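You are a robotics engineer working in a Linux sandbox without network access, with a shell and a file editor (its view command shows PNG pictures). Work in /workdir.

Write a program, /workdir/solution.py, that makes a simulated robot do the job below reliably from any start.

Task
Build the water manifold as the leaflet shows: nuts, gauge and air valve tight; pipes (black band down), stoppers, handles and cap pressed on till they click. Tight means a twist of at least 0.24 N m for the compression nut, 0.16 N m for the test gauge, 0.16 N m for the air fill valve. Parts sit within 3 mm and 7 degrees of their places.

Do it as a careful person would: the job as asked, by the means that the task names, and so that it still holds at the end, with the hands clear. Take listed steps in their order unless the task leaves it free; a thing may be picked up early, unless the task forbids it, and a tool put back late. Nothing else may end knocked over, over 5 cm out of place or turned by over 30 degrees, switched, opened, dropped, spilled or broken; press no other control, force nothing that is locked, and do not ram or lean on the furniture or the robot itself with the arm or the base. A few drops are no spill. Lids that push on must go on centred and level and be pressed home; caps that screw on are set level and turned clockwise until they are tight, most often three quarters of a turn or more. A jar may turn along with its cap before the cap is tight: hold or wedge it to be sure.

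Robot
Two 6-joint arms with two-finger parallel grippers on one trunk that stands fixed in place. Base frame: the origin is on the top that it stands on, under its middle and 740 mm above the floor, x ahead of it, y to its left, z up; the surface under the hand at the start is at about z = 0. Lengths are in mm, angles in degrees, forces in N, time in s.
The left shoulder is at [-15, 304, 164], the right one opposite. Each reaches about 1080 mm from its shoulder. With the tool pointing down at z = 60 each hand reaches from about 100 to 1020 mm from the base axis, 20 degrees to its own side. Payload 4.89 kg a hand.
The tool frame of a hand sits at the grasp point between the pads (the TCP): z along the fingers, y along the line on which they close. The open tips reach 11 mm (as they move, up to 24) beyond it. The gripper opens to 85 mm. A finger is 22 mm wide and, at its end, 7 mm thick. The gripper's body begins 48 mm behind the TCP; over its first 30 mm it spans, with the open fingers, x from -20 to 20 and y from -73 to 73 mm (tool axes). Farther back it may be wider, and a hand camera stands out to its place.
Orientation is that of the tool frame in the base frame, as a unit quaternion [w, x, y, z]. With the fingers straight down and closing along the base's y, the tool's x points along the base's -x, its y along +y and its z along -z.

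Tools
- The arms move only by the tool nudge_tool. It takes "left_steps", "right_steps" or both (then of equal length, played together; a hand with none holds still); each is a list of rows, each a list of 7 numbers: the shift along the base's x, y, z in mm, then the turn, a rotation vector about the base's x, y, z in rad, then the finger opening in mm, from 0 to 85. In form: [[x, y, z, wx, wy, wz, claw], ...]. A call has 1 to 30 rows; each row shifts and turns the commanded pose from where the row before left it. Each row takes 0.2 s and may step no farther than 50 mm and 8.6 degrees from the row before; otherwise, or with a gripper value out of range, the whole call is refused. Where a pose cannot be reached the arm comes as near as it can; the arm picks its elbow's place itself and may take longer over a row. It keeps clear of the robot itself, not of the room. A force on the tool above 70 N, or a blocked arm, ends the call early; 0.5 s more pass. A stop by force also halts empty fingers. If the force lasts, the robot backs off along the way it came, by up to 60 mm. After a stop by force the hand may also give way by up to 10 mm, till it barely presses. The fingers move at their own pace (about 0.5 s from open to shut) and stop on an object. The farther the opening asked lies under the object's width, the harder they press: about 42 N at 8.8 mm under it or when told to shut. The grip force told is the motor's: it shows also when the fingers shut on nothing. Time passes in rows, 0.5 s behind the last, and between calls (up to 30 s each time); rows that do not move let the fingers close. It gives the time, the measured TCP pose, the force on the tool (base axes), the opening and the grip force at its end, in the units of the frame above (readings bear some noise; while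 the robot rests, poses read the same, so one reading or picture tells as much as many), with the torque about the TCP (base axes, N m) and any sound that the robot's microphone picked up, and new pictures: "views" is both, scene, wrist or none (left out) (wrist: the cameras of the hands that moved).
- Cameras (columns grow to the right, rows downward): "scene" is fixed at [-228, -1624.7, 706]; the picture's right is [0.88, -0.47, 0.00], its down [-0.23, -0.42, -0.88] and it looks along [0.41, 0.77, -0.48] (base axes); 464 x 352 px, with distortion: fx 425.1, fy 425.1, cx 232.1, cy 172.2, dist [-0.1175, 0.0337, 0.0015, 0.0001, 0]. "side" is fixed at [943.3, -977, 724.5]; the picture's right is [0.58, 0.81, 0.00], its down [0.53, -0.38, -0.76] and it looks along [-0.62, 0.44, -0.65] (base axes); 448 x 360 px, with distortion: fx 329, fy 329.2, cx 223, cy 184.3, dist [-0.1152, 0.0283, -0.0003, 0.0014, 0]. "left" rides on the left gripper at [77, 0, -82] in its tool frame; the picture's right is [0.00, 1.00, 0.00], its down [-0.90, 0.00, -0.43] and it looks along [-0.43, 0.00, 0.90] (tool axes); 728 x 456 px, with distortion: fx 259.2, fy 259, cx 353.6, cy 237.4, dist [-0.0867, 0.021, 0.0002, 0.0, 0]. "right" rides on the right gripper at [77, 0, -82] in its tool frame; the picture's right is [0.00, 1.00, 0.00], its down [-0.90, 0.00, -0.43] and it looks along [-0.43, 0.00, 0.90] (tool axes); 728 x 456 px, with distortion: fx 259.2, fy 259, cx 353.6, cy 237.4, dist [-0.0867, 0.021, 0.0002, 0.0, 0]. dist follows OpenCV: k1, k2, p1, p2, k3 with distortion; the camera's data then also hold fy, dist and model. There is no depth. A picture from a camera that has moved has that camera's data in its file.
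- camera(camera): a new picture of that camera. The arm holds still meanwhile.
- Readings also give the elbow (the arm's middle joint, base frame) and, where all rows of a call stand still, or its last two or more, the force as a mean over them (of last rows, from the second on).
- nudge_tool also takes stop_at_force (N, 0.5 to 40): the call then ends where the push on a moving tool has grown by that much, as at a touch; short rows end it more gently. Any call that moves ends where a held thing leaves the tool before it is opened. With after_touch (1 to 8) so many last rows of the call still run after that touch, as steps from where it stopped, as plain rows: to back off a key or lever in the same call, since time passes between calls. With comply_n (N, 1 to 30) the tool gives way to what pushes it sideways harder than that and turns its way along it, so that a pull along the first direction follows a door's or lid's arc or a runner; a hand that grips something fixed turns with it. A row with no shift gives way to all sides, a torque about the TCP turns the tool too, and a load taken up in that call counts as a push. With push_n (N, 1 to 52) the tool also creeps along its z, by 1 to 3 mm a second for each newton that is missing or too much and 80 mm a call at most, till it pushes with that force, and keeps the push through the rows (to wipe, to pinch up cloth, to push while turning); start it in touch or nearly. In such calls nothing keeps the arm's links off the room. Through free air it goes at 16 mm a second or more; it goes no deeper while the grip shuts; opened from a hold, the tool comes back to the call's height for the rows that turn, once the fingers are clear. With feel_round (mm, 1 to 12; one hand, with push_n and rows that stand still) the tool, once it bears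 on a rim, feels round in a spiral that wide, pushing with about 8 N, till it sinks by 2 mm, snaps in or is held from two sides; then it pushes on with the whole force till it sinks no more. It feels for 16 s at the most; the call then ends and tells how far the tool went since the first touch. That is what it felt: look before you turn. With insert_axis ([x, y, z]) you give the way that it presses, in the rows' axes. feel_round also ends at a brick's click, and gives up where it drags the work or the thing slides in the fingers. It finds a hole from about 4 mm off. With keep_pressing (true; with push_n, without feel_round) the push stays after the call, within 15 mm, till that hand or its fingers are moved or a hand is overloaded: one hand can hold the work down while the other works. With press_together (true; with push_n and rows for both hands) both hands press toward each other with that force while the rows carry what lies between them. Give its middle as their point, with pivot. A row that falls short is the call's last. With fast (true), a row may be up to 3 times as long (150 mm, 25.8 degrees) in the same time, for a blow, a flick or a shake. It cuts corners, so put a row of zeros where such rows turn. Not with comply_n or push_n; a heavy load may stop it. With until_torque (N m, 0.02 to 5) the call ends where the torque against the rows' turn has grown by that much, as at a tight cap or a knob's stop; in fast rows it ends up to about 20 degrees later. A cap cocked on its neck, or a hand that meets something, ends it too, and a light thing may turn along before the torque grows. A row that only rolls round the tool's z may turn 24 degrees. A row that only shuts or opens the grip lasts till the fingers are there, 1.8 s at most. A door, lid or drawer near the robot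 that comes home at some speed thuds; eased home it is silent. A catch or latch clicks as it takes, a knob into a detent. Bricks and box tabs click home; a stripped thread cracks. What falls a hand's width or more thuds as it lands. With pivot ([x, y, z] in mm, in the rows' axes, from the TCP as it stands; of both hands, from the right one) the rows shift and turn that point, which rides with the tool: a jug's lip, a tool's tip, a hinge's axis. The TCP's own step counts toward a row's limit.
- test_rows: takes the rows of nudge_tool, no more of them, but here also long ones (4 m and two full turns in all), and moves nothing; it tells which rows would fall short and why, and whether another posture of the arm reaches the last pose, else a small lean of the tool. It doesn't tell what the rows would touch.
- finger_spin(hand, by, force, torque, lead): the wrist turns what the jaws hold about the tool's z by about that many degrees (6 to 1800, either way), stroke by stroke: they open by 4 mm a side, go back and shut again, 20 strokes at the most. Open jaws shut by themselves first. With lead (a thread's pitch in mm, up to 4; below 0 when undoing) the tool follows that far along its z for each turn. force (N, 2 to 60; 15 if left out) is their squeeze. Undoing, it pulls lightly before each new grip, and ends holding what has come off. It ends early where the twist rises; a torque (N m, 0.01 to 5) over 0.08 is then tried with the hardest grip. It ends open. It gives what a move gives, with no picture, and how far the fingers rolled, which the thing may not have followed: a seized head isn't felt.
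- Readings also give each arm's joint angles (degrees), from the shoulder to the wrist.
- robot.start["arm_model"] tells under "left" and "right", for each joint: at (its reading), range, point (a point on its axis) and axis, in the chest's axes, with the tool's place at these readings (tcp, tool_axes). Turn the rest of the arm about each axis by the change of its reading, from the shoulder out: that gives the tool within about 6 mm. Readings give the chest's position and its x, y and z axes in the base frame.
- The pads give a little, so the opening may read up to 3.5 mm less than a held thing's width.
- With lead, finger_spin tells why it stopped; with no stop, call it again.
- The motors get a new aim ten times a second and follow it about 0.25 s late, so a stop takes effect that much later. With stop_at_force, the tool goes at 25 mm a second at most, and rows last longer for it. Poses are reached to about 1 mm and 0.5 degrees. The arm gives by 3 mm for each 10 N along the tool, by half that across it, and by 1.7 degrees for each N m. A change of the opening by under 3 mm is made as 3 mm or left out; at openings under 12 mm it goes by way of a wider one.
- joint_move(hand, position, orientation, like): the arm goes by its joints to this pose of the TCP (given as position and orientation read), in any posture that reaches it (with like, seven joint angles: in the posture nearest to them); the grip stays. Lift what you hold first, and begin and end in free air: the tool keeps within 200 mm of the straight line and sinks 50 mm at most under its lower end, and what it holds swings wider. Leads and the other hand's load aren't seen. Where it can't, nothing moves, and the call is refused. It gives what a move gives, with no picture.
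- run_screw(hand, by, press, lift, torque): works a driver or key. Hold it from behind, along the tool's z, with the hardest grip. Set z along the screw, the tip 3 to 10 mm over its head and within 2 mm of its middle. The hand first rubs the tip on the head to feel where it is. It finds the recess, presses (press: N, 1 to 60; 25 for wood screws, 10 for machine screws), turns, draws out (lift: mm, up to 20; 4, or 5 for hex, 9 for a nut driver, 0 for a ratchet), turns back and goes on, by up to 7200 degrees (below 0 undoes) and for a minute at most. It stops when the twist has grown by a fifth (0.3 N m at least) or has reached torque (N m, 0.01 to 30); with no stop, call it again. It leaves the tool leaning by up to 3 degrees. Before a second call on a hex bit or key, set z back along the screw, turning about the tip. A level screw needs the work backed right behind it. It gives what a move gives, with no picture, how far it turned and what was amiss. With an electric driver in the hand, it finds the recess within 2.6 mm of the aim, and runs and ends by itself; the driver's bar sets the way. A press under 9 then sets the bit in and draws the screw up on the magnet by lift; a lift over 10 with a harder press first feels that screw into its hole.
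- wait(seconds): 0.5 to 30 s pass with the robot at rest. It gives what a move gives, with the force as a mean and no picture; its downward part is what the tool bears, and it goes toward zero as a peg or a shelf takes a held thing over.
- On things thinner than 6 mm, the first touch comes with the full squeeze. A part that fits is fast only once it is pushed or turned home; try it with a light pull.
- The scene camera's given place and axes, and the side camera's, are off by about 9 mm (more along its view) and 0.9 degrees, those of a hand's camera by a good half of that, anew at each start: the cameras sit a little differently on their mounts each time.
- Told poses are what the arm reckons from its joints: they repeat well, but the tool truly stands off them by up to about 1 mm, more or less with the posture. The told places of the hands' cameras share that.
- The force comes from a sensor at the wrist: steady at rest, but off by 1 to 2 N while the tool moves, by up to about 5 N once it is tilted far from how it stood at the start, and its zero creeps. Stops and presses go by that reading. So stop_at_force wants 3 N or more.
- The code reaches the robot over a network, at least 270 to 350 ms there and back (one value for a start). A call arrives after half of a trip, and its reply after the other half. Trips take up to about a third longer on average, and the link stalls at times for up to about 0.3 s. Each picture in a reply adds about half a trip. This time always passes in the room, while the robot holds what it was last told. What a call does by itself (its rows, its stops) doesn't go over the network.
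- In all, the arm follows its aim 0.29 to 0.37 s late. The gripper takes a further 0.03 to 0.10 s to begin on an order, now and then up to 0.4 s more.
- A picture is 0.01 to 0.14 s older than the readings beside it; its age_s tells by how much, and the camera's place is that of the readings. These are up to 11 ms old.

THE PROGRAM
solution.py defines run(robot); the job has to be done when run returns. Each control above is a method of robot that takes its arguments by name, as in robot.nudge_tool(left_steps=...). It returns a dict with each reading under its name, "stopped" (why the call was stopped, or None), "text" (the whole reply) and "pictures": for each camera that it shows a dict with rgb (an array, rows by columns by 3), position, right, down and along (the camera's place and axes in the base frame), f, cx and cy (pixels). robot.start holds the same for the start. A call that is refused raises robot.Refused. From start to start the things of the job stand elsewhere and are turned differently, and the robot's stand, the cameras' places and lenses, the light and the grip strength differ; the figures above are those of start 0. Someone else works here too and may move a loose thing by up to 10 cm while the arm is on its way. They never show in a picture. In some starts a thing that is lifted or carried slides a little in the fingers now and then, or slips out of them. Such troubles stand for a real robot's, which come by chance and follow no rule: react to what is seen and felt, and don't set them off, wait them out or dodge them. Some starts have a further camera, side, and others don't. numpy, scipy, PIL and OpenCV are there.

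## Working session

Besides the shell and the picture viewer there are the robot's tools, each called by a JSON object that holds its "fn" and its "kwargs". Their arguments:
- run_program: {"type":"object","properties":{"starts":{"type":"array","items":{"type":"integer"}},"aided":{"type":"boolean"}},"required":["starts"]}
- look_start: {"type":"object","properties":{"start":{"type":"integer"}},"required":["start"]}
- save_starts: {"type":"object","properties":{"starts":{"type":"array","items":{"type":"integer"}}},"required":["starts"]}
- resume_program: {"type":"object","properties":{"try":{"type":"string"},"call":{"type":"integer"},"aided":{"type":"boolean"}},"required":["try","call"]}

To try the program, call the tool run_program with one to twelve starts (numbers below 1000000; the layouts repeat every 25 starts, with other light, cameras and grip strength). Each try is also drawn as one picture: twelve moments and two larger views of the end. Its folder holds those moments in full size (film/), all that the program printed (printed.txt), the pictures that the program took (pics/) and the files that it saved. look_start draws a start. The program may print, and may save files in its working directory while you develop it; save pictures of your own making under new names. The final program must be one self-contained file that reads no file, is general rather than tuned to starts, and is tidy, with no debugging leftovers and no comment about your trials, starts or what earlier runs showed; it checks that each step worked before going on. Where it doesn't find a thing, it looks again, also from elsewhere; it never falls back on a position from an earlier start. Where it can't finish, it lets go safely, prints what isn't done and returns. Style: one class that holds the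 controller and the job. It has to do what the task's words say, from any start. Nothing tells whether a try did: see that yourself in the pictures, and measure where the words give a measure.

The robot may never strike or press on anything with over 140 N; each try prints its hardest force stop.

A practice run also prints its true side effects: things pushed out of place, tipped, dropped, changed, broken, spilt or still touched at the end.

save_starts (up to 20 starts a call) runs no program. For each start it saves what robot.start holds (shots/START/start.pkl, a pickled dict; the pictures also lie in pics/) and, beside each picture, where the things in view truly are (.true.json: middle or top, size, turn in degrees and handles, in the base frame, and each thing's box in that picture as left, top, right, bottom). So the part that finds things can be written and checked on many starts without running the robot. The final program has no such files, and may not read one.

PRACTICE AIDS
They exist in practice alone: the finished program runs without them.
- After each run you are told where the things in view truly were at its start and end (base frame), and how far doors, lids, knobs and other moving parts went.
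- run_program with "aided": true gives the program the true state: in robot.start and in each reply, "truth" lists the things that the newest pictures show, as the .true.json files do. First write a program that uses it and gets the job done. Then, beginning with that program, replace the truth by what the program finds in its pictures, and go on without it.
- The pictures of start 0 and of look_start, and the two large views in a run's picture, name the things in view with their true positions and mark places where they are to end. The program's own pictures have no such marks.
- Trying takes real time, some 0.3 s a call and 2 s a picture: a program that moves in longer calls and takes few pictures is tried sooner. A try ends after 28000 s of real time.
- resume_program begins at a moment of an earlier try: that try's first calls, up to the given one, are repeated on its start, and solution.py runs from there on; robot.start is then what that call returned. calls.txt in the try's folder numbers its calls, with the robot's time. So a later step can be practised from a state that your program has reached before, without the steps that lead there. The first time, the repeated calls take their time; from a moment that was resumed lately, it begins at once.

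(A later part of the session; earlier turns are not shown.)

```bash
            turned = lean != tilt
            if abs(lean) > 58 or rest not in rests(part.kind) or (turned and frame[2, 2] < part.pose[2, 2] + 0.5):
                continue
            tool[2, 3] = {"standing": 0, "lying": spec.side, "inverted": spec.height}[rest] - frame[2, 3]
            drop = max(0, 1 - apply(tool, box(-11, 11, 0, 0, 0, tip(spec.width[0])))[:, 2].min())
            if drop > (10 if rest == "lying" else 3):
                continue
            centre = apply(tool @ hold, spec.height / 2 * UP) * [1, 1, 0]
            for order, spot in enumerate(spots):
                tools = spun(shifted(tool, spot - centre + drop * UP), spot, np.arange(0, 360, 20))
                options += [(cost + order / 3 - 3 * frame[2, 2], tool, shifted(tool @ hold, -drop * UP))
                            for cost, tool in self.rated(arm, tools, lambda tools: [shifted(tools, 45 * UP)],
                                                         opening, [part])]
        return sorted(options, key=lambda option: option[0])

    def staging_plan(self, parts, site, known):
        """A way to set a part down elsewhere so that it can be brought to its place from there."""
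        options = [(group.cost + self.switching(arm), arm, part, group)
                   for part in parts for group in grasps(part) for arm in self.arms]
        fallback, spots, followed = None, {}, {}
        for cost, arm, part, group in sorted(options, key=lambda option: option[0]):
            picks = self.picks(arm, part, group)
            if not picks:
                continue
            if arm.name not in spots:
                spots[arm.name] = self.open_spots(arm, part)
            hold = inv(picks[0][1]) @ part.pose
            for _, tool, frame in self.put_downs(arm, part, hold, group.opening, spots[arm.name])[:40]:
                plan = Record(arm=arm, part=part, group=group, tool=picks[0][1], direct=False, rest=tool @ hold)
                if fallback is None and frame[2, 2] > part.pose[2, 2] + 0.5:
                    fallback = plan
                staged = Record(kind=part.kind, tone=part.tone, pose=frame)
                key = (*middle(staged).round(-1), *frame[:3, 0 if part.kind == "handle" else 2].round(1), rest_of(frame))
                if key not in followed:
                    everything = self.loose
                    self.forget(part)
                    followed[key] = self.direct_plan([staged], site, known)
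                    self.loose = everything
                if followed[key] and followed[key].cost < 11:
                    return plan
        return fallback

    def plan(self, site):
        parts, known = self.candidates(site), {}
        direct = self.direct_plan(parts, site, known)
        if direct and direct.cost < 13:
            return direct
        return self.staging_plan(parts, site, known) or direct

    def stroke_plan(self, site):
        """The arm, tilt and range of headings in which a part can be turned on its thread."""
        thread, spec, best = THREADS[site.kind], KINDS[site.kind], None
        yaws, gap = np.arange(0, 360, 5), round(spec.width[1] + 6)
        for arm in (self.arm, self.arm.other):
            for tilt in thread.tilts:
                floor = self.switching(arm) * 5 + abs(tilt) / 5 + 3 * (tilt < 0)
                if best and floor + 1200 / thread.stroke >= best.cost:
                    continue
                tools = self.stroke_poses(site, tilt, yaws)
                room = self.clearance(arm, [tools, shifted(tools, -thread.travel * UP)], gap, ignore=[site.part]).min(0)
                roll = joints_for(arm, tools)[:, 5]
                steps = (room > SNUG) & np.roll(room > SNUG, -1) & (abs(np.roll(roll, -1) - roll) < 30)
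                for first in np.flatnonzero(steps & ~np.roll(steps, 1)):
                    span = 5 * np.argmin(np.roll(steps, -first))
                    sweep, centre = min(span, thread.stroke), yaws[first] + span / 2
                    gate = self.stroke_poses(site, tilt, [centre])[0]
                    way = [backed(gate, distance) for distance in (15, 30, 50, 80)]
                    if (sweep >= 20 and (not best or floor + 1200 / sweep < best.cost)
                            and self.clearance(arm, way, gap, ignore=[site.part]).min() > SNUG):
                        best = Record(cost=floor + 1200 / sweep, arm=arm, tilt=tilt, centre=centre, sweep=sweep, gap=gap)
        return best

    def stroke_poses(self, site, tilt, yaws):
        thread, axis = THREADS[site.kind], apply(self.manifold, [site.x, site.y, 0])
        return spun(pinch(axis, thread.loose + thread.tips, tilt, KINDS[site.kind].width[0]), axis, yaws)

    # ------------------------------------------------------------ handling

    def measure(self, part):
        """Measures a part from the pose before its grasp; False if it is no longer there."""
        view = self.picture()
        if part.pose[2, 3] == RACK_TOP:
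            found = self.track(view, self.rack_model(), self.rack)
            self.move_rack(self.rack if found is None else found)
        part.range = np.inf
        self.notice(view, part)
        if part.range == np.inf and any(part is other for other in self.loose):
            model = KINDS[part.kind].model
            found, quality = fit_on_table([view], model, part.pose, (3, 3, 6), (5, 4, 3, 2, 1.5), 1, middle(part))
            if quality > 0.4 and bare_share(view, model.solids, found) < 0.35:
                part.pose, part.range = found, norm(middle(part) - view.eye[:3, 3])
            else:
                self.forget(part)
                self.last_loss = middle(part)
        return any(part is other for other in self.loose)

    def take(self, plan):
        """Picks the part up as planned; False if that came to nothing."""
        arm, part, group, kind = self.arm, plan.part, plan.group, plan.part.kind
        if not self.travel(backed(plan.tool, self.standoff(part)), group.opening):
            return False
        if not self.measure(part) or part.kind != kind:
            return False
        tools = np.concatenate([other.tools for other in grasps(part) if other.width == group.width])
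        distance, angle = apart(tools, plan.tool)
        best = np.argmin(distance + angle)
        tool, start = tools[best], arm.command
        way = [backed(tool, self.standoff(part) - 10), backed(tool, 25), tool]
        if distance[best] > 12 or angle[best] > 14 or self.clearance(arm, way, group.opening, ignore=[part]).min() < 1:
            return False
        if self.align(way[0]) and self.follow([tool], step=5, stop_at_force=8):
            self.grip(0)
            if self.holds(group.width):
                hold = inv(self.measured(arm)) @ part.pose
                hold[1, 3] -= apply(hold, KINDS[kind].height / 2 * UP)[1]
                arm.load = Record(part=part, hold=hold, width=group.width, opening=group.opening)
                self.forget(part)
                self.follow([shifted(tool, self.lift(part))], step=20)
                return self.still_held()
        self.grip(group.opening)
        self.follow([start])
        self.notice(self.picture(), part)
        return False

    def still_held(self):
        arm = self.arm
        if not self.holds(arm.load.width):
            self.last_loss, arm.load = arm.command[:3, 3].copy(), None
        return arm.load is not None

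    def put_down(self, wanted=None):
        """Sets the held part on an open spot of the mat, as near as may be to the wanted pose."""
        arm, load = self.arm, self.arm.load
        spots = self.open_spots(arm, load.part)
        options = self.put_downs(arm, load.part, load.hold, load.opening, spots)
        if wanted is not None:
            options.sort(key=lambda option: sum(apart(option[2], wanted)))
        for _, tool, frame in options[:4]:
            arrived = self.travel(shifted(tool, 45 * UP))
            if not self.still_held():
                return
            if arrived and self.follow([shifted(tool, 10 * UP)]):
                self.follow([shifted(tool, -1 * UP)], step=2, stop_at_force=3.5)
                self.grip(load.opening)
                load.part.pose, arm.load = frame, None
                self.loose.append(load.part)
                self.follow([shifted(tool, 45 * UP)])
                return
        raise RuntimeError(f"there is no room to set the {load.part.kind} down")

    def foot_height(self):
        return (self.measured(self.arm) @ self.arm.load.hold)[2, 3]

    def bring(self, site):
        """Holds the part just over its place and returns the tool's pose at the mouth, or None."""
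        arm, checked = self.arm, False
        for _ in range(4):
            options = self.placings(arm, site, arm.load.hold)
            arrived = options and self.travel(shifted(options[0][1], 45 * UP))
            if not options or not self.still_held():
                return None
            if not arrived:
                continue
            if checked or self.see_manifold():
                tools = self.entry_poses(site, arm.load.hold)
                distance, angle = apart(tools, options[0][1])
                if distance[angle.argmin()] < 8:
                    tool = tools[angle.argmin()]
                    return tool if self.align(shifted(tool, 6 * UP)) and self.still_held() else None
            else:
                checked = True
        return None

    def lead_home(self, site, tool, feel):
        """Leads the part from over its mouth down to its seat; tells whether it went in."""
        if site.kind in ("ring", "nut"):
            depth = site.entry - site.seat
            if not self.follow([shifted(tool, -10 * UP)], step=2, stop_at_force=4):
                self.push(8, feel_round=feel)
            if self.foot_height() > site.entry - 8:
                return False
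            self.follow([shifted(tool, -depth * UP)], step=5, stop_at_force=8)
            return self.foot_height() < site.entry - 35
        self.push(8 if site.kind in THREADS else 50, feel_round=feel)
        return self.clicked() or self.foot_height() < site.entry - 2.2

    def insert(self, site):
        """Puts the held part into its place and lets go; False if it was set down or lost instead."""
        arm, load = self.arm, self.arm.load
        for feel in (3, 5):
            tool = self.bring(site)
            if tool is None:
                break
            went_in, clicked = self.lead_home(site, tool, feel), self.clicked()
            if went_in and (clicked or self.holds(load.width)):
                self.grip(round(load.width[1] + 7))
                height = {"ring": 68, "nut": THREADS["nut"].loose}.get(site.kind, site.seat)
                site.part, arm.load = load.part, None
                site.part.pose, site.part.home = pose([site.x, site.y, height]), clicked
                self.follow([shifted(tool, 45 * UP)])
                return True
            self.follow([shifted(tool, 45 * UP)])
            if not self.still_held():
                return False
        if arm.load:
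            self.put_down()
        return False

    def press_home(self, site):
        """Presses on the part with the shut fingers; tells whether it then sits on its seat."""
        top = site.seat + {"handle": 16.5}.get(site.kind, KINDS[site.kind].height)

        def poses(tilt):
            axis = apply(self.manifold, [site.x, site.y, 0])
            return spun(pinch(axis, top, tilt, 0), axis, heading(self.manifold[:, 0]) + np.arange(0, 360, 30))

        beneath = [other.part for other in self.sites if (other.x, other.y) == (site.x, site.y)]
        options = [(cost + self.switching(arm) + abs(tilt) / 5, arm, tilt, tool)
                   for arm in self.arms for tilt in (0, 20, -20, 35, -35)
                   for cost, tool in self.rated(arm, poses(tilt), lambda tools: [shifted(tools, 55 * UP)], 0, beneath)[:1]]
        for _, arm, tilt, tool in sorted(options, key=lambda option: option[0])[:3]:
            self.use(arm)
            if not self.travel(shifted(tool, 55 * UP), 0) or not self.see_manifold():
                continue
            tools = poses(tilt)
            tool = tools[apart(tools, tool)[1].argmin()]
            self.align(shifted(tool, 20 * UP))
            touched = not self.follow([shifted(tool, -4 * UP)], step=3, stop_at_force=5)
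            if touched:
                self.push(52)
            home = touched and (self.clicked() or self.measured(arm)[2, 3] < tool[2, 3] + 1.2)
            self.follow([shifted(tool, 55 * UP)])
            if not touched:
                self.last_loss, site.part = tool[:3, 3], None
            if home or not touched:
                return home
        return False

    def swing(self, site, angle, rate, gap, feed=0.0, **options):
        """Turns the tool about the thread's axis, clockwise for a positive angle; returns how far."""
        arm, count = self.arm, min(30, int(np.ceil(abs(angle) / rate)))
        start, axis = arm.command, apply(self.manifold, [site.x, site.y, site.part.pose[2, 3] + 10])
        row = [0, 0, -feed / count, 0, 0, -np.radians(angle) / count, gap]
        stopped = self.play([row] * count, pivot=(axis - start[:3, 3]).tolist(), **options)
        arm.command = shifted(spun(start, axis, [-angle])[0], -feed * UP)
        if stopped or apart(arm.command, self.measured(arm))[1] > 3:
            arm.command = self.measured(arm)
        return (heading(start[:, 1]) - heading(arm.command[:, 1]) - angle / 2 + 180) % 360 - 180 + angle / 2

    def tighten(self, site):
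        """Screws the part down stroke by stroke, and at last slowly against its stop."""
        thread, spec = THREADS[site.kind], KINDS[site.kind]
        checked = False
        for _ in range(4):
            plan = self.stroke_plan(site)
            if plan is None:
                return False
            self.use(plan.arm)
            if self.travel(backed(self.stroke_poses(site, plan.tilt, [plan.centre])[0], 80), plan.gap):
                if checked or self.see_manifold():
                    break
                checked = True
        else:
            return False
        sunk = thread.loose - site.part.pose[2, 3]
        tool = shifted(self.stroke_poses(site, plan.tilt, [plan.centre])[0], -sunk * UP)
        at, turned, slowly, tight = plan.sweep / 2, 0.0, False, False
        arrived = self.align(backed(tool, 60)) and self.follow([tool], step=5, stop_at_force=8)
        while arrived and not tight and turned < 2200:
            at += self.swing(site, -at, 20 if plan.tilt == 0 else STEP_ANGLE, plan.gap)
            self.grip(0 if slowly else round(spec.width[0] - 5))
            if not self.holds(spec.width):
                self.last_loss, site.part = tool[:3, 3], None
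                break
            if slowly:
                angle = self.swing(site, min(plan.sweep, 36), 1.2, 0, until_torque=thread.torque)
                tight = bool(self.reading["stopped"])
                slowly = self.sensed("torque")[2] > 0.15
            else:
                feed = min(plan.sweep * thread.travel / 1200, thread.travel - sunk)
                angle = self.swing(site, plan.sweep, 8, self.arm.gap, feed, until_torque=0.22)
                slowly, sunk = bool(self.reading["stopped"]), sunk + feed
                site.part.pose[2, 3] = thread.loose - sunk
            at, turned = at + angle, turned + max(angle, 5)
            self.grip(plan.gap)
        self.grip(plan.gap)
        if arrived:
            self.swing(site, plan.sweep / 2 - at, STEP_ANGLE, plan.gap)
        self.follow([backed(tool, 80)])
        return tight

    def fetch(self, site):
        """Takes a part for the site and either mounts it or sets it down in a better place."""
        if not self.search(lambda: bool(self.candidates(site)), 3):
            raise RuntimeError(f"no {site.name} is to be found")
        plan = self.plan(site)
        if plan is None:
            self.search(lambda: False, 1)
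            return
        self.use(plan.arm)
        if self.take(plan):
            if plan.direct:
                self.insert(site)
            else:
                self.put_down(plan.rest)

    def complete(self, site):
        """Mounts the part of one site and makes it fast."""
        for _ in range(14):
            if not site.part:
                self.fetch(site)
            elif site.kind == "ring" or site.part.home:
                return
            elif site.kind in THREADS:
                if self.tighten(site):
                    return
            elif self.press_home(site):
                return
        raise RuntimeError(f"the {site.name} could not be made fast")

    def withdraw(self):
        """Sets down what is still held and takes the hands clear."""
        try:
            if self.arm.load:
                self.put_down()
            self.park()
        except (RuntimeError, self.robot.Refused) as trouble:
            print(f"Could not withdraw: {trouble}.")

    def build(self):
        waiting = list(self.sites)
        try:
            self.survey()
            while waiting:
                self.complete(waiting[0])
                print(f"Done: {waiting.pop(0).name}.")
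        except (RuntimeError, self.robot.Refused) as trouble:
            print(f"Stopped: {trouble}. Not done: {', '.join(site.name for site in waiting)}.")
        self.withdraw()


def run(robot):
    ManifoldBuilder(robot).build()
E
cat p1.py p2.py > ../mb.py; cd ..; python3 -c "import mb"; wc -l mb.py; awk 'length>120' mb.py | wc -l; grep -h "feel" runs/00[789]_start*/log.txt | sed -E 's/^[0-9]+ feel.*s\) //; s/head pan, tilt: \[[^]]*\]//' | cut -c1-420 | sort | awk 'NR%4==0' | head -8
```

```text
1703 mb.py
3
hardest press of base, trunk or arm so far: 79 N | stops so far: 1
the right tool went since the first touch: [-0.1, -1.9, -15.3] | heard: snap | stopped in row 1 (right hand): it sank and bears again, or is held from two sides; the commanded pose is now the measured one
the right tool went since the first touch: [-0.6, -0.7, -4.9] |  | stopped in row 1 (right hand): it sank and bears again, or is held from two sides; the commanded pose is now the measured one
the right tool went since the first touch: [-2.2, 0.4, -15.2] | heard: snap | stopped in row 1 (right hand): it sank and bears again, or is held from two sides; the commanded pose is now the measured one
the right tool went since the first touch: [0.9, -0.1, -1.2] | heard: snap | stopped in row 1 (right hand): it sank and bears again, or is held from two sides; the commanded pose is now the measured one
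```

```bash
cd /workdir && ls && wc -l src/*.py && cat src/p1.py
```

```text
dev
mb.py
pics
runs
sheet.py
shots
solution.py
src
start0
tmp
tools_sheet.py
  695 src/p1.py
 1008 src/p2.py
 1703 total
"""Builds the water manifold.

The hand cameras find the manifold, the pipe rack, the easel and the loose parts by fitting
solid models to the pictures. A planner chooses for each part a hand, a grasp and a free way
to its place, and force, height, finger gap and the click tell whether the step has worked.
Lengths are in mm, angles in degrees unless a name says otherwise; poses are 4 x 4 matrices.
"""
import heapq
from functools import lru_cache
from types import SimpleNamespace as Record

import cv2
import numpy as np
from numpy.linalg import inv, norm
from scipy.ndimage import binary_fill_holes, binary_opening, distance_transform_edt
from scipy.optimize import least_squares
from scipy.spatial import ConvexHull
from scipy.spatial.transform import Rotation

# ---------------------------------------------------------------- geometry

UP = np.array([0.0, 0.0, 1.0])


def turn(axis, degrees):
    return Rotation.from_euler(axis, degrees, degrees=True).as_matrix()


def pose(place=(0, 0, 0), yaw=0.0, attitude=np.eye(3)):
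    frame = np.eye(4)
    frame[:3, :3] = turn("z", yaw) @ attitude
    frame[:3, 3] = place
    return frame


def twist(values):
    """The pose given by a shift and a rotation vector in degrees."""
    return pose(values[:3], 0, Rotation.from_rotvec(np.radians(values[3:])).as_matrix())


def apply(frame, points):
    return np.asarray(points, float) @ frame[:3, :3].T + frame[:3, 3]


def shifted(frames, by):
    frames = np.array(frames)
    frames[..., :3, 3] += by
    return frames


def backed(frames, distance):
    """Tool poses drawn back along the fingers."""
    return shifted(frames, -distance * frames[..., :3, 2])


def spun(frame, centre, angles):
    """Copies of a pose, turned by each angle about the upright through centre."""
    return np.array([pose(centre, angle) for angle in angles]) @ shifted(frame, -np.asarray(centre))


def down(tilt):
    """Attitude of a tool that points down; a positive tilt brings its camera above it."""
    return np.diag([-1.0, 1.0, -1.0]) @ turn("y", tilt)


def heading(vector):
    return np.degrees(np.arctan2(vector[1], vector[0]))


# ---------------------------------------------------------------- solid models

def circle(radius, corners=32, phase=0.0):
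    angles = np.radians(phase + np.arange(corners) * 360 / corners)
    return radius * np.c_[np.cos(angles), np.sin(angles)]


def layers(*sections):
    """The corners of a convex solid, from its outlines at several heights."""
    return np.vstack([np.c_[outline, np.full(len(outline), z)] for outline, z in sections])


def cylinder(radius, foot, top, at=(0, 0)):
    return layers((circle(radius) + at, foot), (circle(radius) + at, top))


def box(x0, x1, y0, y1, z0, z1, chamfer=0.0):
    if chamfer:
        inset = chamfer * np.repeat(1 - np.eye(3), 2, axis=1) * np.tile([1, -1], 3)
        return np.vstack([box(*limits) for limits in [x0, x1, y0, y1, z0, z1] + inset])
    return np.array([[x, y, z] for x in (x0, x1) for y in (y0, y1) for z in (z0, z1)], float)


def shape(solids, covers=()):
    """Edges and faces of a union of convex solids; covers only hide what lies behind them."""
    edges, planes, skins = [], [], []
    for index, corners in enumerate([*solids, *covers]):
        hull = ConvexHull(corners)
        planes.append(np.unique(hull.equations.round(5), axis=0))
        face, side = np.nonzero(hull.neighbors > np.arange(len(hull.neighbors))[:, None])
        normals = hull.equations[face, :3], hull.equations[hull.neighbors[face, side], :3]
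        ends = [corners[hull.simplices[face, (side + k) % 3]] for k in (1, 2)]
        found = np.stack([*ends, *normals], 1)[np.sum(normals[0] * normals[1], 1) < 0.9999]
        long = [np.linspace(a, b, int(norm(b - a) / 20) + 2) for a, b, _, _ in found if norm(b - a) > 30]
        skins.append(np.vstack([corners, *long]))
        if index < len(solids):
            edges.append(found)
    start, end, left, right = np.concatenate(edges).transpose(1, 0, 2)
    return Record(solids=list(solids), planes=planes, skins=skins, start=start, end=end,
                  left=left, right=right, sharp=np.sum(left * right, 1) < 0.93)


def block(frame, x0, x1, y0, y1, z0, z1, rounding=0.0):
    """An obstacle: a box in the given frame, grown sideways by rounding (so also a cylinder)."""
    centre = frame @ pose([(x0 + x1) / 2, (y0 + y1) / 2, (z0 + z1) / 2])
    half = np.array([x1 - x0, y1 - y0, z1 - z0]) / 2
    extent = abs(centre[:3, :3]) @ (half + [rounding, rounding, 0])
    return Record(frame=centre, half=half, rounding=rounding, extent=extent)


def post(frame, radius, foot, top, at=(0, 0)):
    return block(frame, at[0], at[0], at[1], at[1], foot, top, radius)


# The manifold's x runs along its bar from the air valve to the gauge; its valves point to -y.
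BAR_Y, VALVE_Y, AIR_X, GAUGE_X = 12.5, -32.5, -130, 135
OUTLETS = {"red": -65, "white": 0, "blue": 65}


def manifold_solids():
    solids = [box(-170, 170, -57.5, 57.5, 0, 18.2), box(-152, 152, -3.5, 28.5, 18.2, 51, 3),
              cylinder(6.35, 51, 63, (AIR_X, BAR_Y)), cylinder(6.35, 51, 62, (GAUGE_X, BAR_Y))]
    for x in OUTLETS.values():
        at = (x, BAR_Y)
        solids += [cylinder(11.5, 51, 68, at), box(x - 12, x + 12, -43.4, -3.5, 18.2, 45.2, 2.8),
                   np.vstack([cylinder(5.25, 68, 82, at), cylinder(3.7, 82, 84, at)]),
                   np.vstack([box(x - 4.75, x + 4.75, -34.85, -30.15, 45.2, 56.7),
                              box(x - 4.75, x + 4.75, -33.65, -31.35, 56.7, 58.2)])]
    for x in (-100, 100):
        solids += [box(x - 6, x + 6, -5, 30, 18.2, 52.7), box(x - 6, x + 6, -19.3, 44.3, 18.2, 20)]
    return solids


def manifold_blocks(frame):
    blocks = [block(frame, -170, 170, -57.5, 57.5, 0, 20), block(frame, -166, 166, -4, 29, 0, 52),
              post(frame, 6.5, 0, 63, (AIR_X, BAR_Y)), post(frame, 6.5, 0, 63, (GAUGE_X, BAR_Y))]
    for x in OUTLETS.values():
        blocks += [post(frame, 11.5, 0, 68, (x, BAR_Y)), post(frame, 5.5, 0, 84, (x, BAR_Y)),
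                   block(frame, x - 12, x + 12, -44, 0, 0, 46), block(frame, x - 5, x + 5, -35, -30, 0, 58)]
    return blocks


def handle_solids():
    hub = [(-5.5, 0), (5.5, 0), (5.5, 15.2), (-5.5, 15.2)]
    wing = np.array([(5.5, 0), (12, 0), (21, 5), (21, 19.3), (5.5, 15.2)])
    return [np.array([[x, y, z] for x, z in outline for y in (-7, 7)], float)
            for outline in (hub, wing, wing * [-1, 1])]


MANIFOLD = shape(manifold_solids())
RACK_BOXES = [(-75, 75, -20, 80, 0, 8), (-75, 75, 40, 80, 8, 26)]
RACK_PEGS, RACK_TOP = (-50, 0, 50), 8
RACK = shape([box(*limits) for limits in RACK_BOXES])
EASEL_LEAN, EASEL_BOX = pose(attitude=turn("y", 30)), (0, 4, -210, 210, 0, 300)
EASEL = shape([apply(EASEL_LEAN, box(*EASEL_BOX))], [box(4, 160, -210, 210, 0, 2)])

# Each part stands on its origin with z up, as it is mounted.
#   tones: its colours     radius, height: its bulk     side: height of its axis when it lies
#   width: what the fingers close on, least and most     opening: the gap that passes over it
#   standing: height of the fingertips over its foot     lying: their place along its axis
KINDS = {
    "pipe": Record(model=shape([cylinder(7.5, 0, 90), cylinder(5.7, 90, 90.1)]),
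                   tones=tuple(OUTLETS), radius=7.5, height=90, side=7.5,
                   width=(15, 15), opening=35, standing=21, lying=36),
    "ring": Record(model=shape([cylinder(10.7, 0, 9.4), cylinder(8.9, -0.1, 9.5)]),
                   tones=("copper",), radius=10.7, height=9.4, side=10.3,
                   width=(20, 21.5), opening=34, standing=2, lying=5),
    "nut": Record(model=shape([cylinder(16.7, 0, 21.7), cylinder(8.9, 21.7, 21.8), cylinder(11.5, -0.1, 0)]),
                  tones=("brass",), radius=17, height=21.7, side=15.7,
                  width=(31.3, 34), opening=47, standing=6, lying=14),
    "stopper": Record(model=shape([layers((circle(3.5), 0), (circle(5), 1.5), (circle(5), 14)),
                                   cylinder(10.1, 14, 27)]),
                      tones=("black",), radius=10.3, height=27, side=10.1,
                      width=(20, 21.5), opening=34, standing=15, lying=20.5),
    "handle": Record(model=shape(handle_solids()),
                     tones=tuple(OUTLETS), radius=21, height=19.3, side=7,
                     width=(42, 42), opening=55, standing=5, lying=14),
    "valve": Record(model=shape([layers((circle(13.3, 6, 30), 0), (circle(13.3, 6, 30), 16.8)),
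                                 layers((circle(10), 16.8), (circle(3.1), 20)), cylinder(3.1, 20, 41.3)]),
                    tones=("brass",), radius=13.4, height=41.3, side=11.7,
                    width=(23.2, 27), opening=40, standing=4, lying=14),
    "cap": Record(model=shape([cylinder(7.5, 0, 14.2)]),
                  tones=("brass",), radius=7.5, height=14.2, side=7.5,
                  width=(14, 15.5), opening=29, standing=4, lying=11),
    "gauge": Record(model=shape([cylinder(12.5, 0, 21.5), cylinder(25.4, 21.5, 37.5),
                                 cylinder(25.9, 37.5, 43.3), cylinder(23.1, 43.3, 43.4)]),
                    tones=("white", "black"), radius=26, height=43.4, side=25.9,
                    width=(49.5, 52), opening=68, standing=25, lying=33),
}
RESTS = {"pipe": ("lying", "standing"), "ring": ("standing", "lying"),
         "stopper": ("lying", "inverted"), "valve": ("lying", "standing")}


def rests(kind):
    return RESTS.get(kind, ("standing", "lying", "inverted"))


def resting(kind, rest, x, y, yaw):
    """The pose of a part that rests on the table with its middle over x, y."""
    spec = KINDS[kind]
    if rest == "lying":
        return pose([x, y, spec.side], yaw, turn("x", 90)) @ pose([0, 0, -spec.height / 2])
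    if rest == "inverted":
        return pose([x, y, spec.height], yaw, turn("x", 180))
    return pose([x, y, 0], yaw)


def rest_of(frame):
    return ("inverted", "lying", "standing")[int(np.round(frame[2, 2])) + 1]


def middle(part):
    return apply(part.pose, [0, 0, KINDS[part.kind].height / 2])


def part_blocks(kind, frame):
    if kind == "handle":
        return [block(frame, -21, 21, -7, 7, 0, 19.3)]
    if kind == "valve":
        return [post(frame, 13.4, 0, 19), post(frame, 3.5, 0, 41.3)]
    return [post(frame, KINDS[kind].radius, 0, KINDS[kind].height)]


# ---------------------------------------------------------------- the gripper

def tip(gap):
    """How far the fingertips reach beyond the TCP."""
    return np.sqrt(57.15 ** 2 - (gap / 2 - 6.5) ** 2) - 32.5


def finger_boxes(gap):
    """(frame, limits) of the pads and links of both fingers, in tool axes."""
    end, face = tip(gap), gap / 2
    swing = np.array([0, face - 6.5, end + 32.5])
    inner_root, outer_root = np.array([0, 12.7, -76.5]), np.array([0, 30.6, -83])
    knuckle = outer_root + turn("x", 41.2 - np.degrees(np.arcsin(swing[1] / 57.15))) @ [0, 31.5, -4.1]

    def link(a, b, half_width, radius):
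        frame = pose(a, 0, turn("x", np.degrees(np.arctan2(a[1] - b[1], b[2] - a[2]))))
        return frame, (-half_width, half_width, -radius, radius, -0.7 * radius, norm(b - a) + 0.7 * radius)

    boxes = [(pose(), (-11, 11, face, face + 6.5, end - 37.5, end)),
             (pose(), (-8, 8, face + 6.5, face + 12.5, end - 42, end - 8)),
             link(inner_root + swing, outer_root + swing, 13.5, 7),
             link(outer_root + swing, knuckle, 13.5, 8), link(inner_root, inner_root + swing, 19.5, 6)]
    return [(pose(yaw=yaw) @ frame, limits) for yaw in (0, 180) for frame, limits in boxes]


PALM_BOXES = [(pose(), (-20, 20, -42, 42, -75, -48)), (pose(), (-32, 32, -42, 42, -101, -75))]
CAMERA_BOXES = [(pose(), (62, 98, -17, 17, -119, -82)), (pose(), (36, 64, -9, 9, -128, -108)),
                (pose(), (-56, -33, -17, 17, -124, -84))]


@lru_cache(maxsize=None)
def hand_spheres(gap):
    """Rows of x, y, z and radius that cover the gripper; the pads' have no radius."""
    spheres = [[0, 0, z, 39] for z in (-125, -150, -175, -200)]
    for index, (frame, limits) in enumerate(finger_boxes(gap) + PALM_BOXES + CAMERA_BOXES):
        step, radius = (8, 0) if index in (0, 5) else (14, 1)
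        low, high = np.reshape(limits, (3, 2)).T
        axes = [np.linspace(a, b, int(np.ceil((b - a) / step)) + 1) for a, b in zip(low, high)]
        grid = np.stack(np.meshgrid(*axes), -1).reshape(-1, 3)
        skin = apply(frame, grid[((grid == low) | (grid == high)).any(1)])
        spheres.extend(np.c_[skin, np.full(len(skin), radius)])
    return np.array(spheres)


def load_spheres(kind, hold):
    """Spheres that cover a part held at the pose hold, in tool axes."""
    spec = KINDS[kind]
    if kind == "handle":
        centres, radius = np.array([[x, 0, z] for x in (-16, -5, 5, 16) for z in (5, 14)]), 8
    else:
        radius = spec.radius
        inset = min(radius, spec.height) / 2
        centres = np.linspace(inset * UP, (spec.height - inset) * UP, int(spec.height / radius) + 1)
    return np.c_[apply(hold, centres), np.full(len(centres), radius + 1)]


# ---------------------------------------------------------------- pictures

def make_view(picture, mount, tool, gap, slack):
    """A picture with its camera, the mat in it, and the area that the fingers hide."""
    left, _, right = np.linalg.svd(np.array([picture[key] for key in ("right", "down", "along")]).T)
    told = pose(picture["position"], 0, left @ right)
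    rgb = picture["rgb"].astype(np.float32)
    view = Record(told=told, eye=told @ mount, tool=tool, gap=gap, size=rgb.shape[:2],
                  lens=np.array([[picture["f"], 0, picture["cx"]],
                                 [0, picture.get("fy", picture["f"]), picture["cy"]], [0, 0, 1]]),
                  distortion=np.array(picture.get("dist", np.zeros(5)), float),
                  image=cv2.GaussianBlur(np.log(rgb + 25), (0, 0), 0.6))
    red, green, blue = np.log(cv2.GaussianBlur(rgb, (0, 0), 0.7) + 12).transpose(2, 0, 1)
    hue = np.dstack([red - green, blue - green])
    greenish = hue[::3, ::3][(abs(hue[::3, ::3, 1] + 0.36) < 0.24) & (green[::3, ::3] > 4)]
    mat_hue = np.array([-0.08, -0.35])
    if len(greenish) > 100:
        mat_hue = np.median(greenish[greenish[:, 0] <= np.percentile(greenish[:, 0], 20)], 0)
        for _ in range(3):
            mat_hue = np.median(greenish[norm(greenish - mat_hue, axis=1) < 0.1], 0)
    hue -= mat_hue.astype(np.float32)
    off_hue = norm(hue / np.float32([0.15, 0.2]), axis=2)
    weight = (off_hue < 0.7).astype(np.float32) + 1e-4
    light = green - cv2.GaussianBlur(green * weight, (0, 0), 7) / cv2.GaussianBlur(weight, (0, 0), 7)
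    view.tone = np.dstack([hue, light])
    view.mat = np.hypot(off_hue, light / 0.55) < 1
    mask_fingers(view, slack)
    return view


def mask_fingers(view, slack):
    solids = [apply(frame, box(*limits)) for frame, limits in finger_boxes(view.gap) + PALM_BOXES]
< truncated lines 336-419 >
...akes the model's pose.

    The values are expected within spread of zero. Returns them with the share of the model's
    edges that the pictures confirm."""
    values = np.zeros(len(spread)) if start is None else start
    stiffness, quality = 1 / np.square(spread), 0.0
    for width in widths:
        matches, weights = [], []
        for view in views:
            frame = place(values, view)
            points, directions = visible_edges(model, apply(inv(frame), view.eye[:3, 3]), step)
            pixels = project(view, apply(frame, points))
            seen = sample(view, view.mat, pixels, 6)[1]
            if seen.sum() < 5:
                continue
            points, pixels = points[seen], pixels[seen]
            normals = (project(view, apply(frame, points + 0.1 * directions[seen])) - pixels)[:, ::-1] * [1, -1]
            normals /= norm(normals, axis=1, keepdims=True) + 1e-9
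            offsets, clearness = nearest_edges(view, pixels, normals, width)
            matches.append((view, points, normals, pixels + normals * offsets[:, None]))
            weights.append(clearness)
        if not matches:
            return values, 0.0

        def misses(trial):
            return np.concatenate([np.sum((project(view, apply(place(trial, view), points)) - found) * normals, 1)
                                   for view, points, normals, found in matches])

        weights, miss, change = np.concatenate(weights), misses(values), np.zeros(len(values))
        slopes = np.array([misses(values + unit / 100) - miss for unit in np.eye(len(values))]).T * 100
        for _ in range(5):
            trust = weights / (1 + ((miss + slopes @ change) / (0.3 * width)) ** 2)
            change = -np.linalg.solve(slopes.T @ (slopes * trust[:, None]) + np.diag(stiffness),
                                      slopes.T @ (trust * miss) + stiffness * values)
        values = values + change
        quality = np.mean(weights * (abs(miss + slopes @ change) < 0.8))
    return values, quality


def slid(frame, values, centre=None):
    """A pose shifted by x and y, turned by an angle about centre, and perhaps raised."""
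    centre = frame[:3, 3] if centre is None else centre
    return shifted(spun(frame, centre, values[2:3])[0], [values[0], values[1], sum(values[3:])])


def fit_on_table(views, model, frame, spread, widths, step, centre=None):
    values, quality = fit(views, model, lambda trial, view: slid(frame, trial, centre), spread, widths, step)
    return slid(frame, values[:3], centre), quality


def tone_of(tones):
    """The name of the colour that most of these pixels have (hue and light beside the mat's)."""
    warm, cool, light = tones.T
    names = np.select(
        [cool > 0.55, (warm > 0.75) & (cool > -0.25), (cool < -0.15) & (-cool > 0.62 * warm), warm > 0.38,
         (cool > 0.4) & (warm < 0.02), light < -0.25],
        ["blue", "red", "brass", "copper", "blue", "black"], "white")
    names, counts = np.unique(names, return_counts=True)
    return str(names[counts.argmax()])


def recognise(view, blob, unknown, corner):
    """The part that fits a patch of the picture best, or None.

    blob and unknown are masks of a window with its top left at corner."""
    window = np.s_[corner[1]:corner[1] + blob.shape[0], corner[0]:corner[0] + blob.shape[1]]
    tone = tone_of(view.tone[window][blob & ~view.mat[window]])
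    centre = np.argwhere(blob).mean(0)[::-1] + corner

    def overlap(kind, frame):
        drawn = silhouette(view, KINDS[kind].model.solids, frame, corner, blob.shape)
        shown = drawn & ~unknown
        if shown.sum() <= 0.7 * drawn.sum():
            return 0.0, centre
        return (shown & blob).sum() / (shown | blob).sum(), np.argwhere(shown).mean(0)[::-1] + corner

    guesses = []
    for kind, spec in KINDS.items():
        for rest in rests(kind) if tone in spec.tones else ():
            level = spec.side if rest == "lying" else spec.height / 2
            spot = on_level(view, centre, level)
            for yaw in range(0, 360, 15) if rest == "lying" or kind == "handle" else (0,):
                frame = resting(kind, rest, *spot[:2], yaw)
                share, drawn_centre = overlap(kind, frame)
                if share < 0.2:
                    break
                frame = shifted(frame, spot - on_level(view, drawn_centre, level))
                guesses.append((overlap(kind, frame)[0] + 0.04 * (rest == rests(kind)[0]), kind, frame))
    guesses.sort(key=lambda guess: -guess[0])
    tried, best = [], None
    for share, kind, frame in guesses:
        if share < max(0.6, guesses[0][0] - 0.15) or len(tried) == 5:
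            break
        if any(kind == other and np.trace(frame[:3, :3].T @ turned) > 2.6 for other, turned in tried):
            continue
        tried.append((kind, frame[:3, :3]))
        part = Record(kind=kind, tone=tone, pose=frame)
        part.range = norm(middle(part) - view.eye[:3, 3])
        part.pose, quality = fit_on_table([view], KINDS[kind].model, frame, (3, 3, 10),
                                          (3, 2, 1.5, 1.2), part.range / 250, middle(part))
        share = overlap(kind, part.pose)[0]
        part.score = share + 0.5 * quality + 0.06 * (rest_of(frame) == rests(kind)[0])
        if share > 0.66 and quality > 0.3 and (best is None or part.score > best.score):
            best = part
    return best


def find_parts(view, unknown, around):
    """The parts that lie on the mat outside the unknown area, within reach of around."""
    count, labels, stats, centres = cv2.connectedComponentsWithStats((~view.mat & ~unknown).astype(np.uint8))
    parts = []
    for label in range(1, count):
        left, top, width, height, area = stats[label]
        spot = on_level(view, centres[label], 10)
        distance = norm(spot - view.eye[:3, 3])
        pixel = distance / view.lens[0, 0]
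        cut = min(left, top, view.size[1] - left - width, view.size[0] - top - height) < 2
        if cut or distance > 620 or norm(spot[:2] - around[:2]) > 640 or not 70 < area * pixel ** 2 < 12000:
            continue
        pad = max(width, height) // 3 + 4
        corner = np.maximum([left - pad, top - pad], 0)
        window = np.s_[corner[1]:top + height + pad, corner[0]:left + width + pad]
        part = recognise(view, binary_fill_holes(labels[window] == label), unknown[window], corner)
        if part:
            parts.append(part)
    return parts


# ---------------------------------------------------------------- the table from above

CELL = 5.0
TABLE = np.stack(np.meshgrid(np.arange(-250, 900, CELL), np.arange(-1300, 1000, CELL), [0.0],
                             indexing="ij"), -1)[:, :, 0]


def from_above(view, layer, height=0.0):
    """A layer of the picture as a map of the table at a height, and where it is seen."""
    points = TABLE + height * UP
    values, seen = sample(view, layer, project(view, points))
    seen &= norm(points - view.eye[:3, 3], axis=2) < 900
    return values & seen, seen


def best_matches(layer, rectangles, yaws, count):
    """(score, pose) where a pattern of (x0, x1, y0, y1, weight) rectangles agrees with a map."""
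    offsets = np.stack(np.meshgrid(*[np.arange(-48, 49) * CELL] * 2, indexing="ij"), -1)
    scores, matches = [], []
    for yaw in yaws:
        x, y = np.moveaxis(offsets @ turn("z", yaw)[:2, :2], -1, 0)
        pattern = sum(weight * ((x >= x0) & (x <= x1) & (y >= y0) & (y <= y1))
                      for x0, x1, y0, y1, weight in rectangles).astype(np.float32)
        scores.append(cv2.filter2D(layer.astype(np.float32), -1, pattern / abs(pattern).sum(),
                                   borderType=cv2.BORDER_CONSTANT))
    scores = np.array(scores)
    for _ in range(count):
        k, i, j = np.unravel_index(scores.argmax(), scores.shape)
        matches.append((scores[k, i, j], pose(TABLE[i, j], yaws[k])))
        scores[:, max(i - 4, 0):i + 5, max(j - 4, 0):j + 5] = -1
    return matches


def bare_share(view, solids, frame):
    """How much of the place where these solids should be seen shows the bare mat."""
    inner = ~grown(~silhouette(view, solids, frame), 1) & ~view.fingers
    return (inner & view.mat & (view.tone[..., 2] < 0.25)).sum() / max(inner.sum(), 30)


def find_board(views, model):
    """(quality, pose) of the best fit of a model that has a wooden board for its foot."""
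    (x0, y0, _), (x1, y1, _) = model.solids[0].min(0), model.solids[0].max(0)
    votes = 0
    for view in views:
        wood = from_above(view, ~view.mat & (view.tone[..., 1] < 0.08), 15)[0]
        votes = votes + 1.0 * wood - from_above(view, view.mat, 15)[0]
    pattern = [(x0 - 20, x1 + 20, y0 - 20, y1 + 20, -1.5), (x0, x1, y0, y1, 2.5)]
    fits = [(0.0, None)]
    for score, frame in best_matches(np.sign(votes), pattern, range(0, 180, 5), 3):
        for guess in spun(frame, apply(frame, [(x0 + x1) / 2, (y0 + y1) / 2, 0]), (0, 180)) if score > 0.45 else ():
            found, quality = fit_on_table(views, model, guess, (8, 8, 4, 4), (8, 6, 4, 3, 2, 1.5), 5)
            bare = max(bare_share(view, model.solids[:1], found) for view in views)
            fits.append((quality - 2 * bare - max(0, 0.7 - score), found))
    return max(fits, key=lambda found: found[0])


def find_easel(bare, seen, behind):
    """(score, pose) of the foot of the easel that stands behind a place, facing the robot."""
    near = (abs(TABLE[..., 1] - behind[1]) < 420) & (TABLE[..., 0] > behind[0] + 100)
    pattern = [(-25, 60, -240, 240, -1), (0, 60, -210, 210, 1), (0, 30, -210, 210, 1)]
    return best_matches((seen - 2.0 * bare) * near, pattern, np.arange(-24, 25, 1.5), 1)[0]


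# ---------------------------------------------------------------- the arms

JOINT_RANGE = np.array([[-165, -90, 12, -60, 15, -170], [165, 107, 157, 222, 165, 170]])


def arm_geometry(start, name):
    """Link lengths from the robot's arm model; the left arm is the right one mirrored."""
    model, chest = start["arm_model"][name], np.array(start["chest position"])
    points, axes = np.array(model["point"]) + chest, np.array(model["axis"])
    side = np.sign(-points[0, 1])
    lateral = axes[1] * side
    return Record(name=name, base=points[0], mirror=np.array([1, side, 1]),
                  upper=norm(np.cross(points[3] - points[1], lateral)),
                  fore=norm(np.cross(points[4] - points[3], lateral)),
                  offset=(points[5] - points[0]) @ lateral,
                  wrist=(points[5] - points[6]) @ axes[5] * side,
                  hand=(model["tcp"] + chest - points[5]) @ np.array(model["tool_axes"])[2])


def dot(a, b):
    return np.sum(a * b, -1)


def joints_for(arm, tools):
    """The six joint angles for each tool pose, with the elbow up; NaN where there are none."""
    x, z = tools[..., :3, 0] * arm.mirror, tools[..., :3, 2] * arm.mirror
    wrist = (tools[..., :3, 3] - arm.base) * arm.mirror - arm.hand * z
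    with np.errstate(invalid="ignore", divide="ignore"):
        pan = np.arctan2(wrist[..., 1], wrist[..., 0]) - np.arcsin(arm.offset / norm(wrist[..., :2], axis=-1))
        outward = np.stack([np.cos(pan), np.sin(pan), 0 * pan], -1)
        lateral = np.cross(UP, outward)
        link = np.cross(z, lateral)
        link /= norm(link, axis=-1, keepdims=True)
        out, rise = dot(wrist - arm.wrist * link, outward), wrist[..., 2] - arm.wrist * link[..., 2]
        elbow = np.arccos((out ** 2 + rise ** 2 - arm.upper ** 2 - arm.fore ** 2) / (2 * arm.upper * arm.fore))
        lift = np.arctan2(out, rise) - np.arctan2(arm.fore * np.sin(elbow), arm.upper + arm.fore * np.cos(elbow))
        return np.degrees(np.stack([pan, lift, elbow, lift + elbow + np.arctan2(link[..., 2], dot(link, outward)),
                                    np.arccos(dot(z, lateral)),
                                    np.arctan2(dot(np.cross(x, link), z), -dot(link, x))], -1))


def posture(arm, joints):
    """Tool poses for rows of joint angles, with the links as (from, to, radius) capsules."""
    pan, lift, elbow, bend, swing, roll = np.radians(joints).T[..., None]
    outward = np.hstack([np.cos(pan), np.sin(pan), 0 * pan])
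    lateral = np.cross(UP, outward)

    def way(angle):
        return outward * np.sin(angle) + UP * np.cos(angle)

    link = way(lift + elbow - bend + np.pi / 2)
    z = lateral * np.cos(swing) + np.cross(lateral, link) * np.sin(swing)
    x = (-link * np.cos(roll) - np.cross(z, link) * np.sin(roll)) * arm.mirror
    crook = arm.upper * way(lift)
    end = crook + arm.fore * way(lift + elbow)
    knob = end + arm.offset * lateral
    wrist = knob + arm.wrist * link
    links = [(0 * lateral, 150 * lateral, 62), (138 * lateral, crook + 138 * lateral, 50),
             (crook + 150 * lateral, crook, 58), (crook + 7 * lateral, end + 7 * lateral, 42),
             (end - 15 * lateral, knob, 46), (knob - 25 * link, wrist, 46), (wrist - 25 * z, wrist + 70 * z, 46)]
    tools = np.tile(np.eye(4), (len(joints), 1, 1))
    tools[:, :3] = np.stack([x, np.cross(z * arm.mirror, x), z * arm.mirror,
                             arm.base + (wrist + arm.hand * z) * arm.mirror], -1)
    return tools, [(arm.base + a * arm.mirror, arm.base + b * arm.mirror, radius) for a, b, radius in links]


def beads(links):
    """Spheres along capsules: centres for each posture, and radii."""
    centres, radii = [], []
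    for a, b, radius in links:
        for share in np.linspace(0, 1, int(norm(b[0] - a[0]) / 30) + 2):
            centres.append(a + share * (b - a))
            radii.append(radius)
    return np.stack(centres, 1), np.array(radii)


def capsule_distance(centres, radii, a, b, radius):
    """For each posture, the least distance of its spheres from a capsule."""
    a, along = np.reshape(a, (-1, 1, 3)), np.reshape(np.subtract(b, a), (-1, 1, 3))
    share = np.clip(dot(centres - a, along) / dot(along, along), 0, 1)
    return (norm(centres - a - share[..., None] * along, axis=-1) - radii).min(1) - radius


FAR = 30.0


def block_distance(centres, radii, blocks):
    """For each posture, the least distance of its spheres from the blocks, up to FAR."""
    least = np.full(len(centres), FAR)
    low, high = (centres - radii[:, None]).min(1) - FAR, (centres + radii[:, None]).max(1) + FAR
    for item in blocks:
        centre = item.frame[:3, 3]
        near = np.flatnonzero(((low < centre + item.extent) & (high > centre - item.extent)).all(1))
        posture_of, sphere = np.nonzero(centres[near, :, 2] - radii < centre[2] + item.extent[2] + FAR)
        if len(sphere):
            beyond = abs((centres[near[posture_of], sphere] - centre) @ item.frame[:3, :3]) - item.half
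            side = norm(beyond[:, :2].clip(0), axis=1) + beyond[:, :2].max(1).clip(None, 0) - item.rounding
            top = beyond[:, 2]
            distance = np.hypot(side.clip(0), top.clip(0)) + np.maximum(side, top).clip(None, 0)
            np.minimum.at(least, near[posture_of], distance - radii[sphere])
    return least
```

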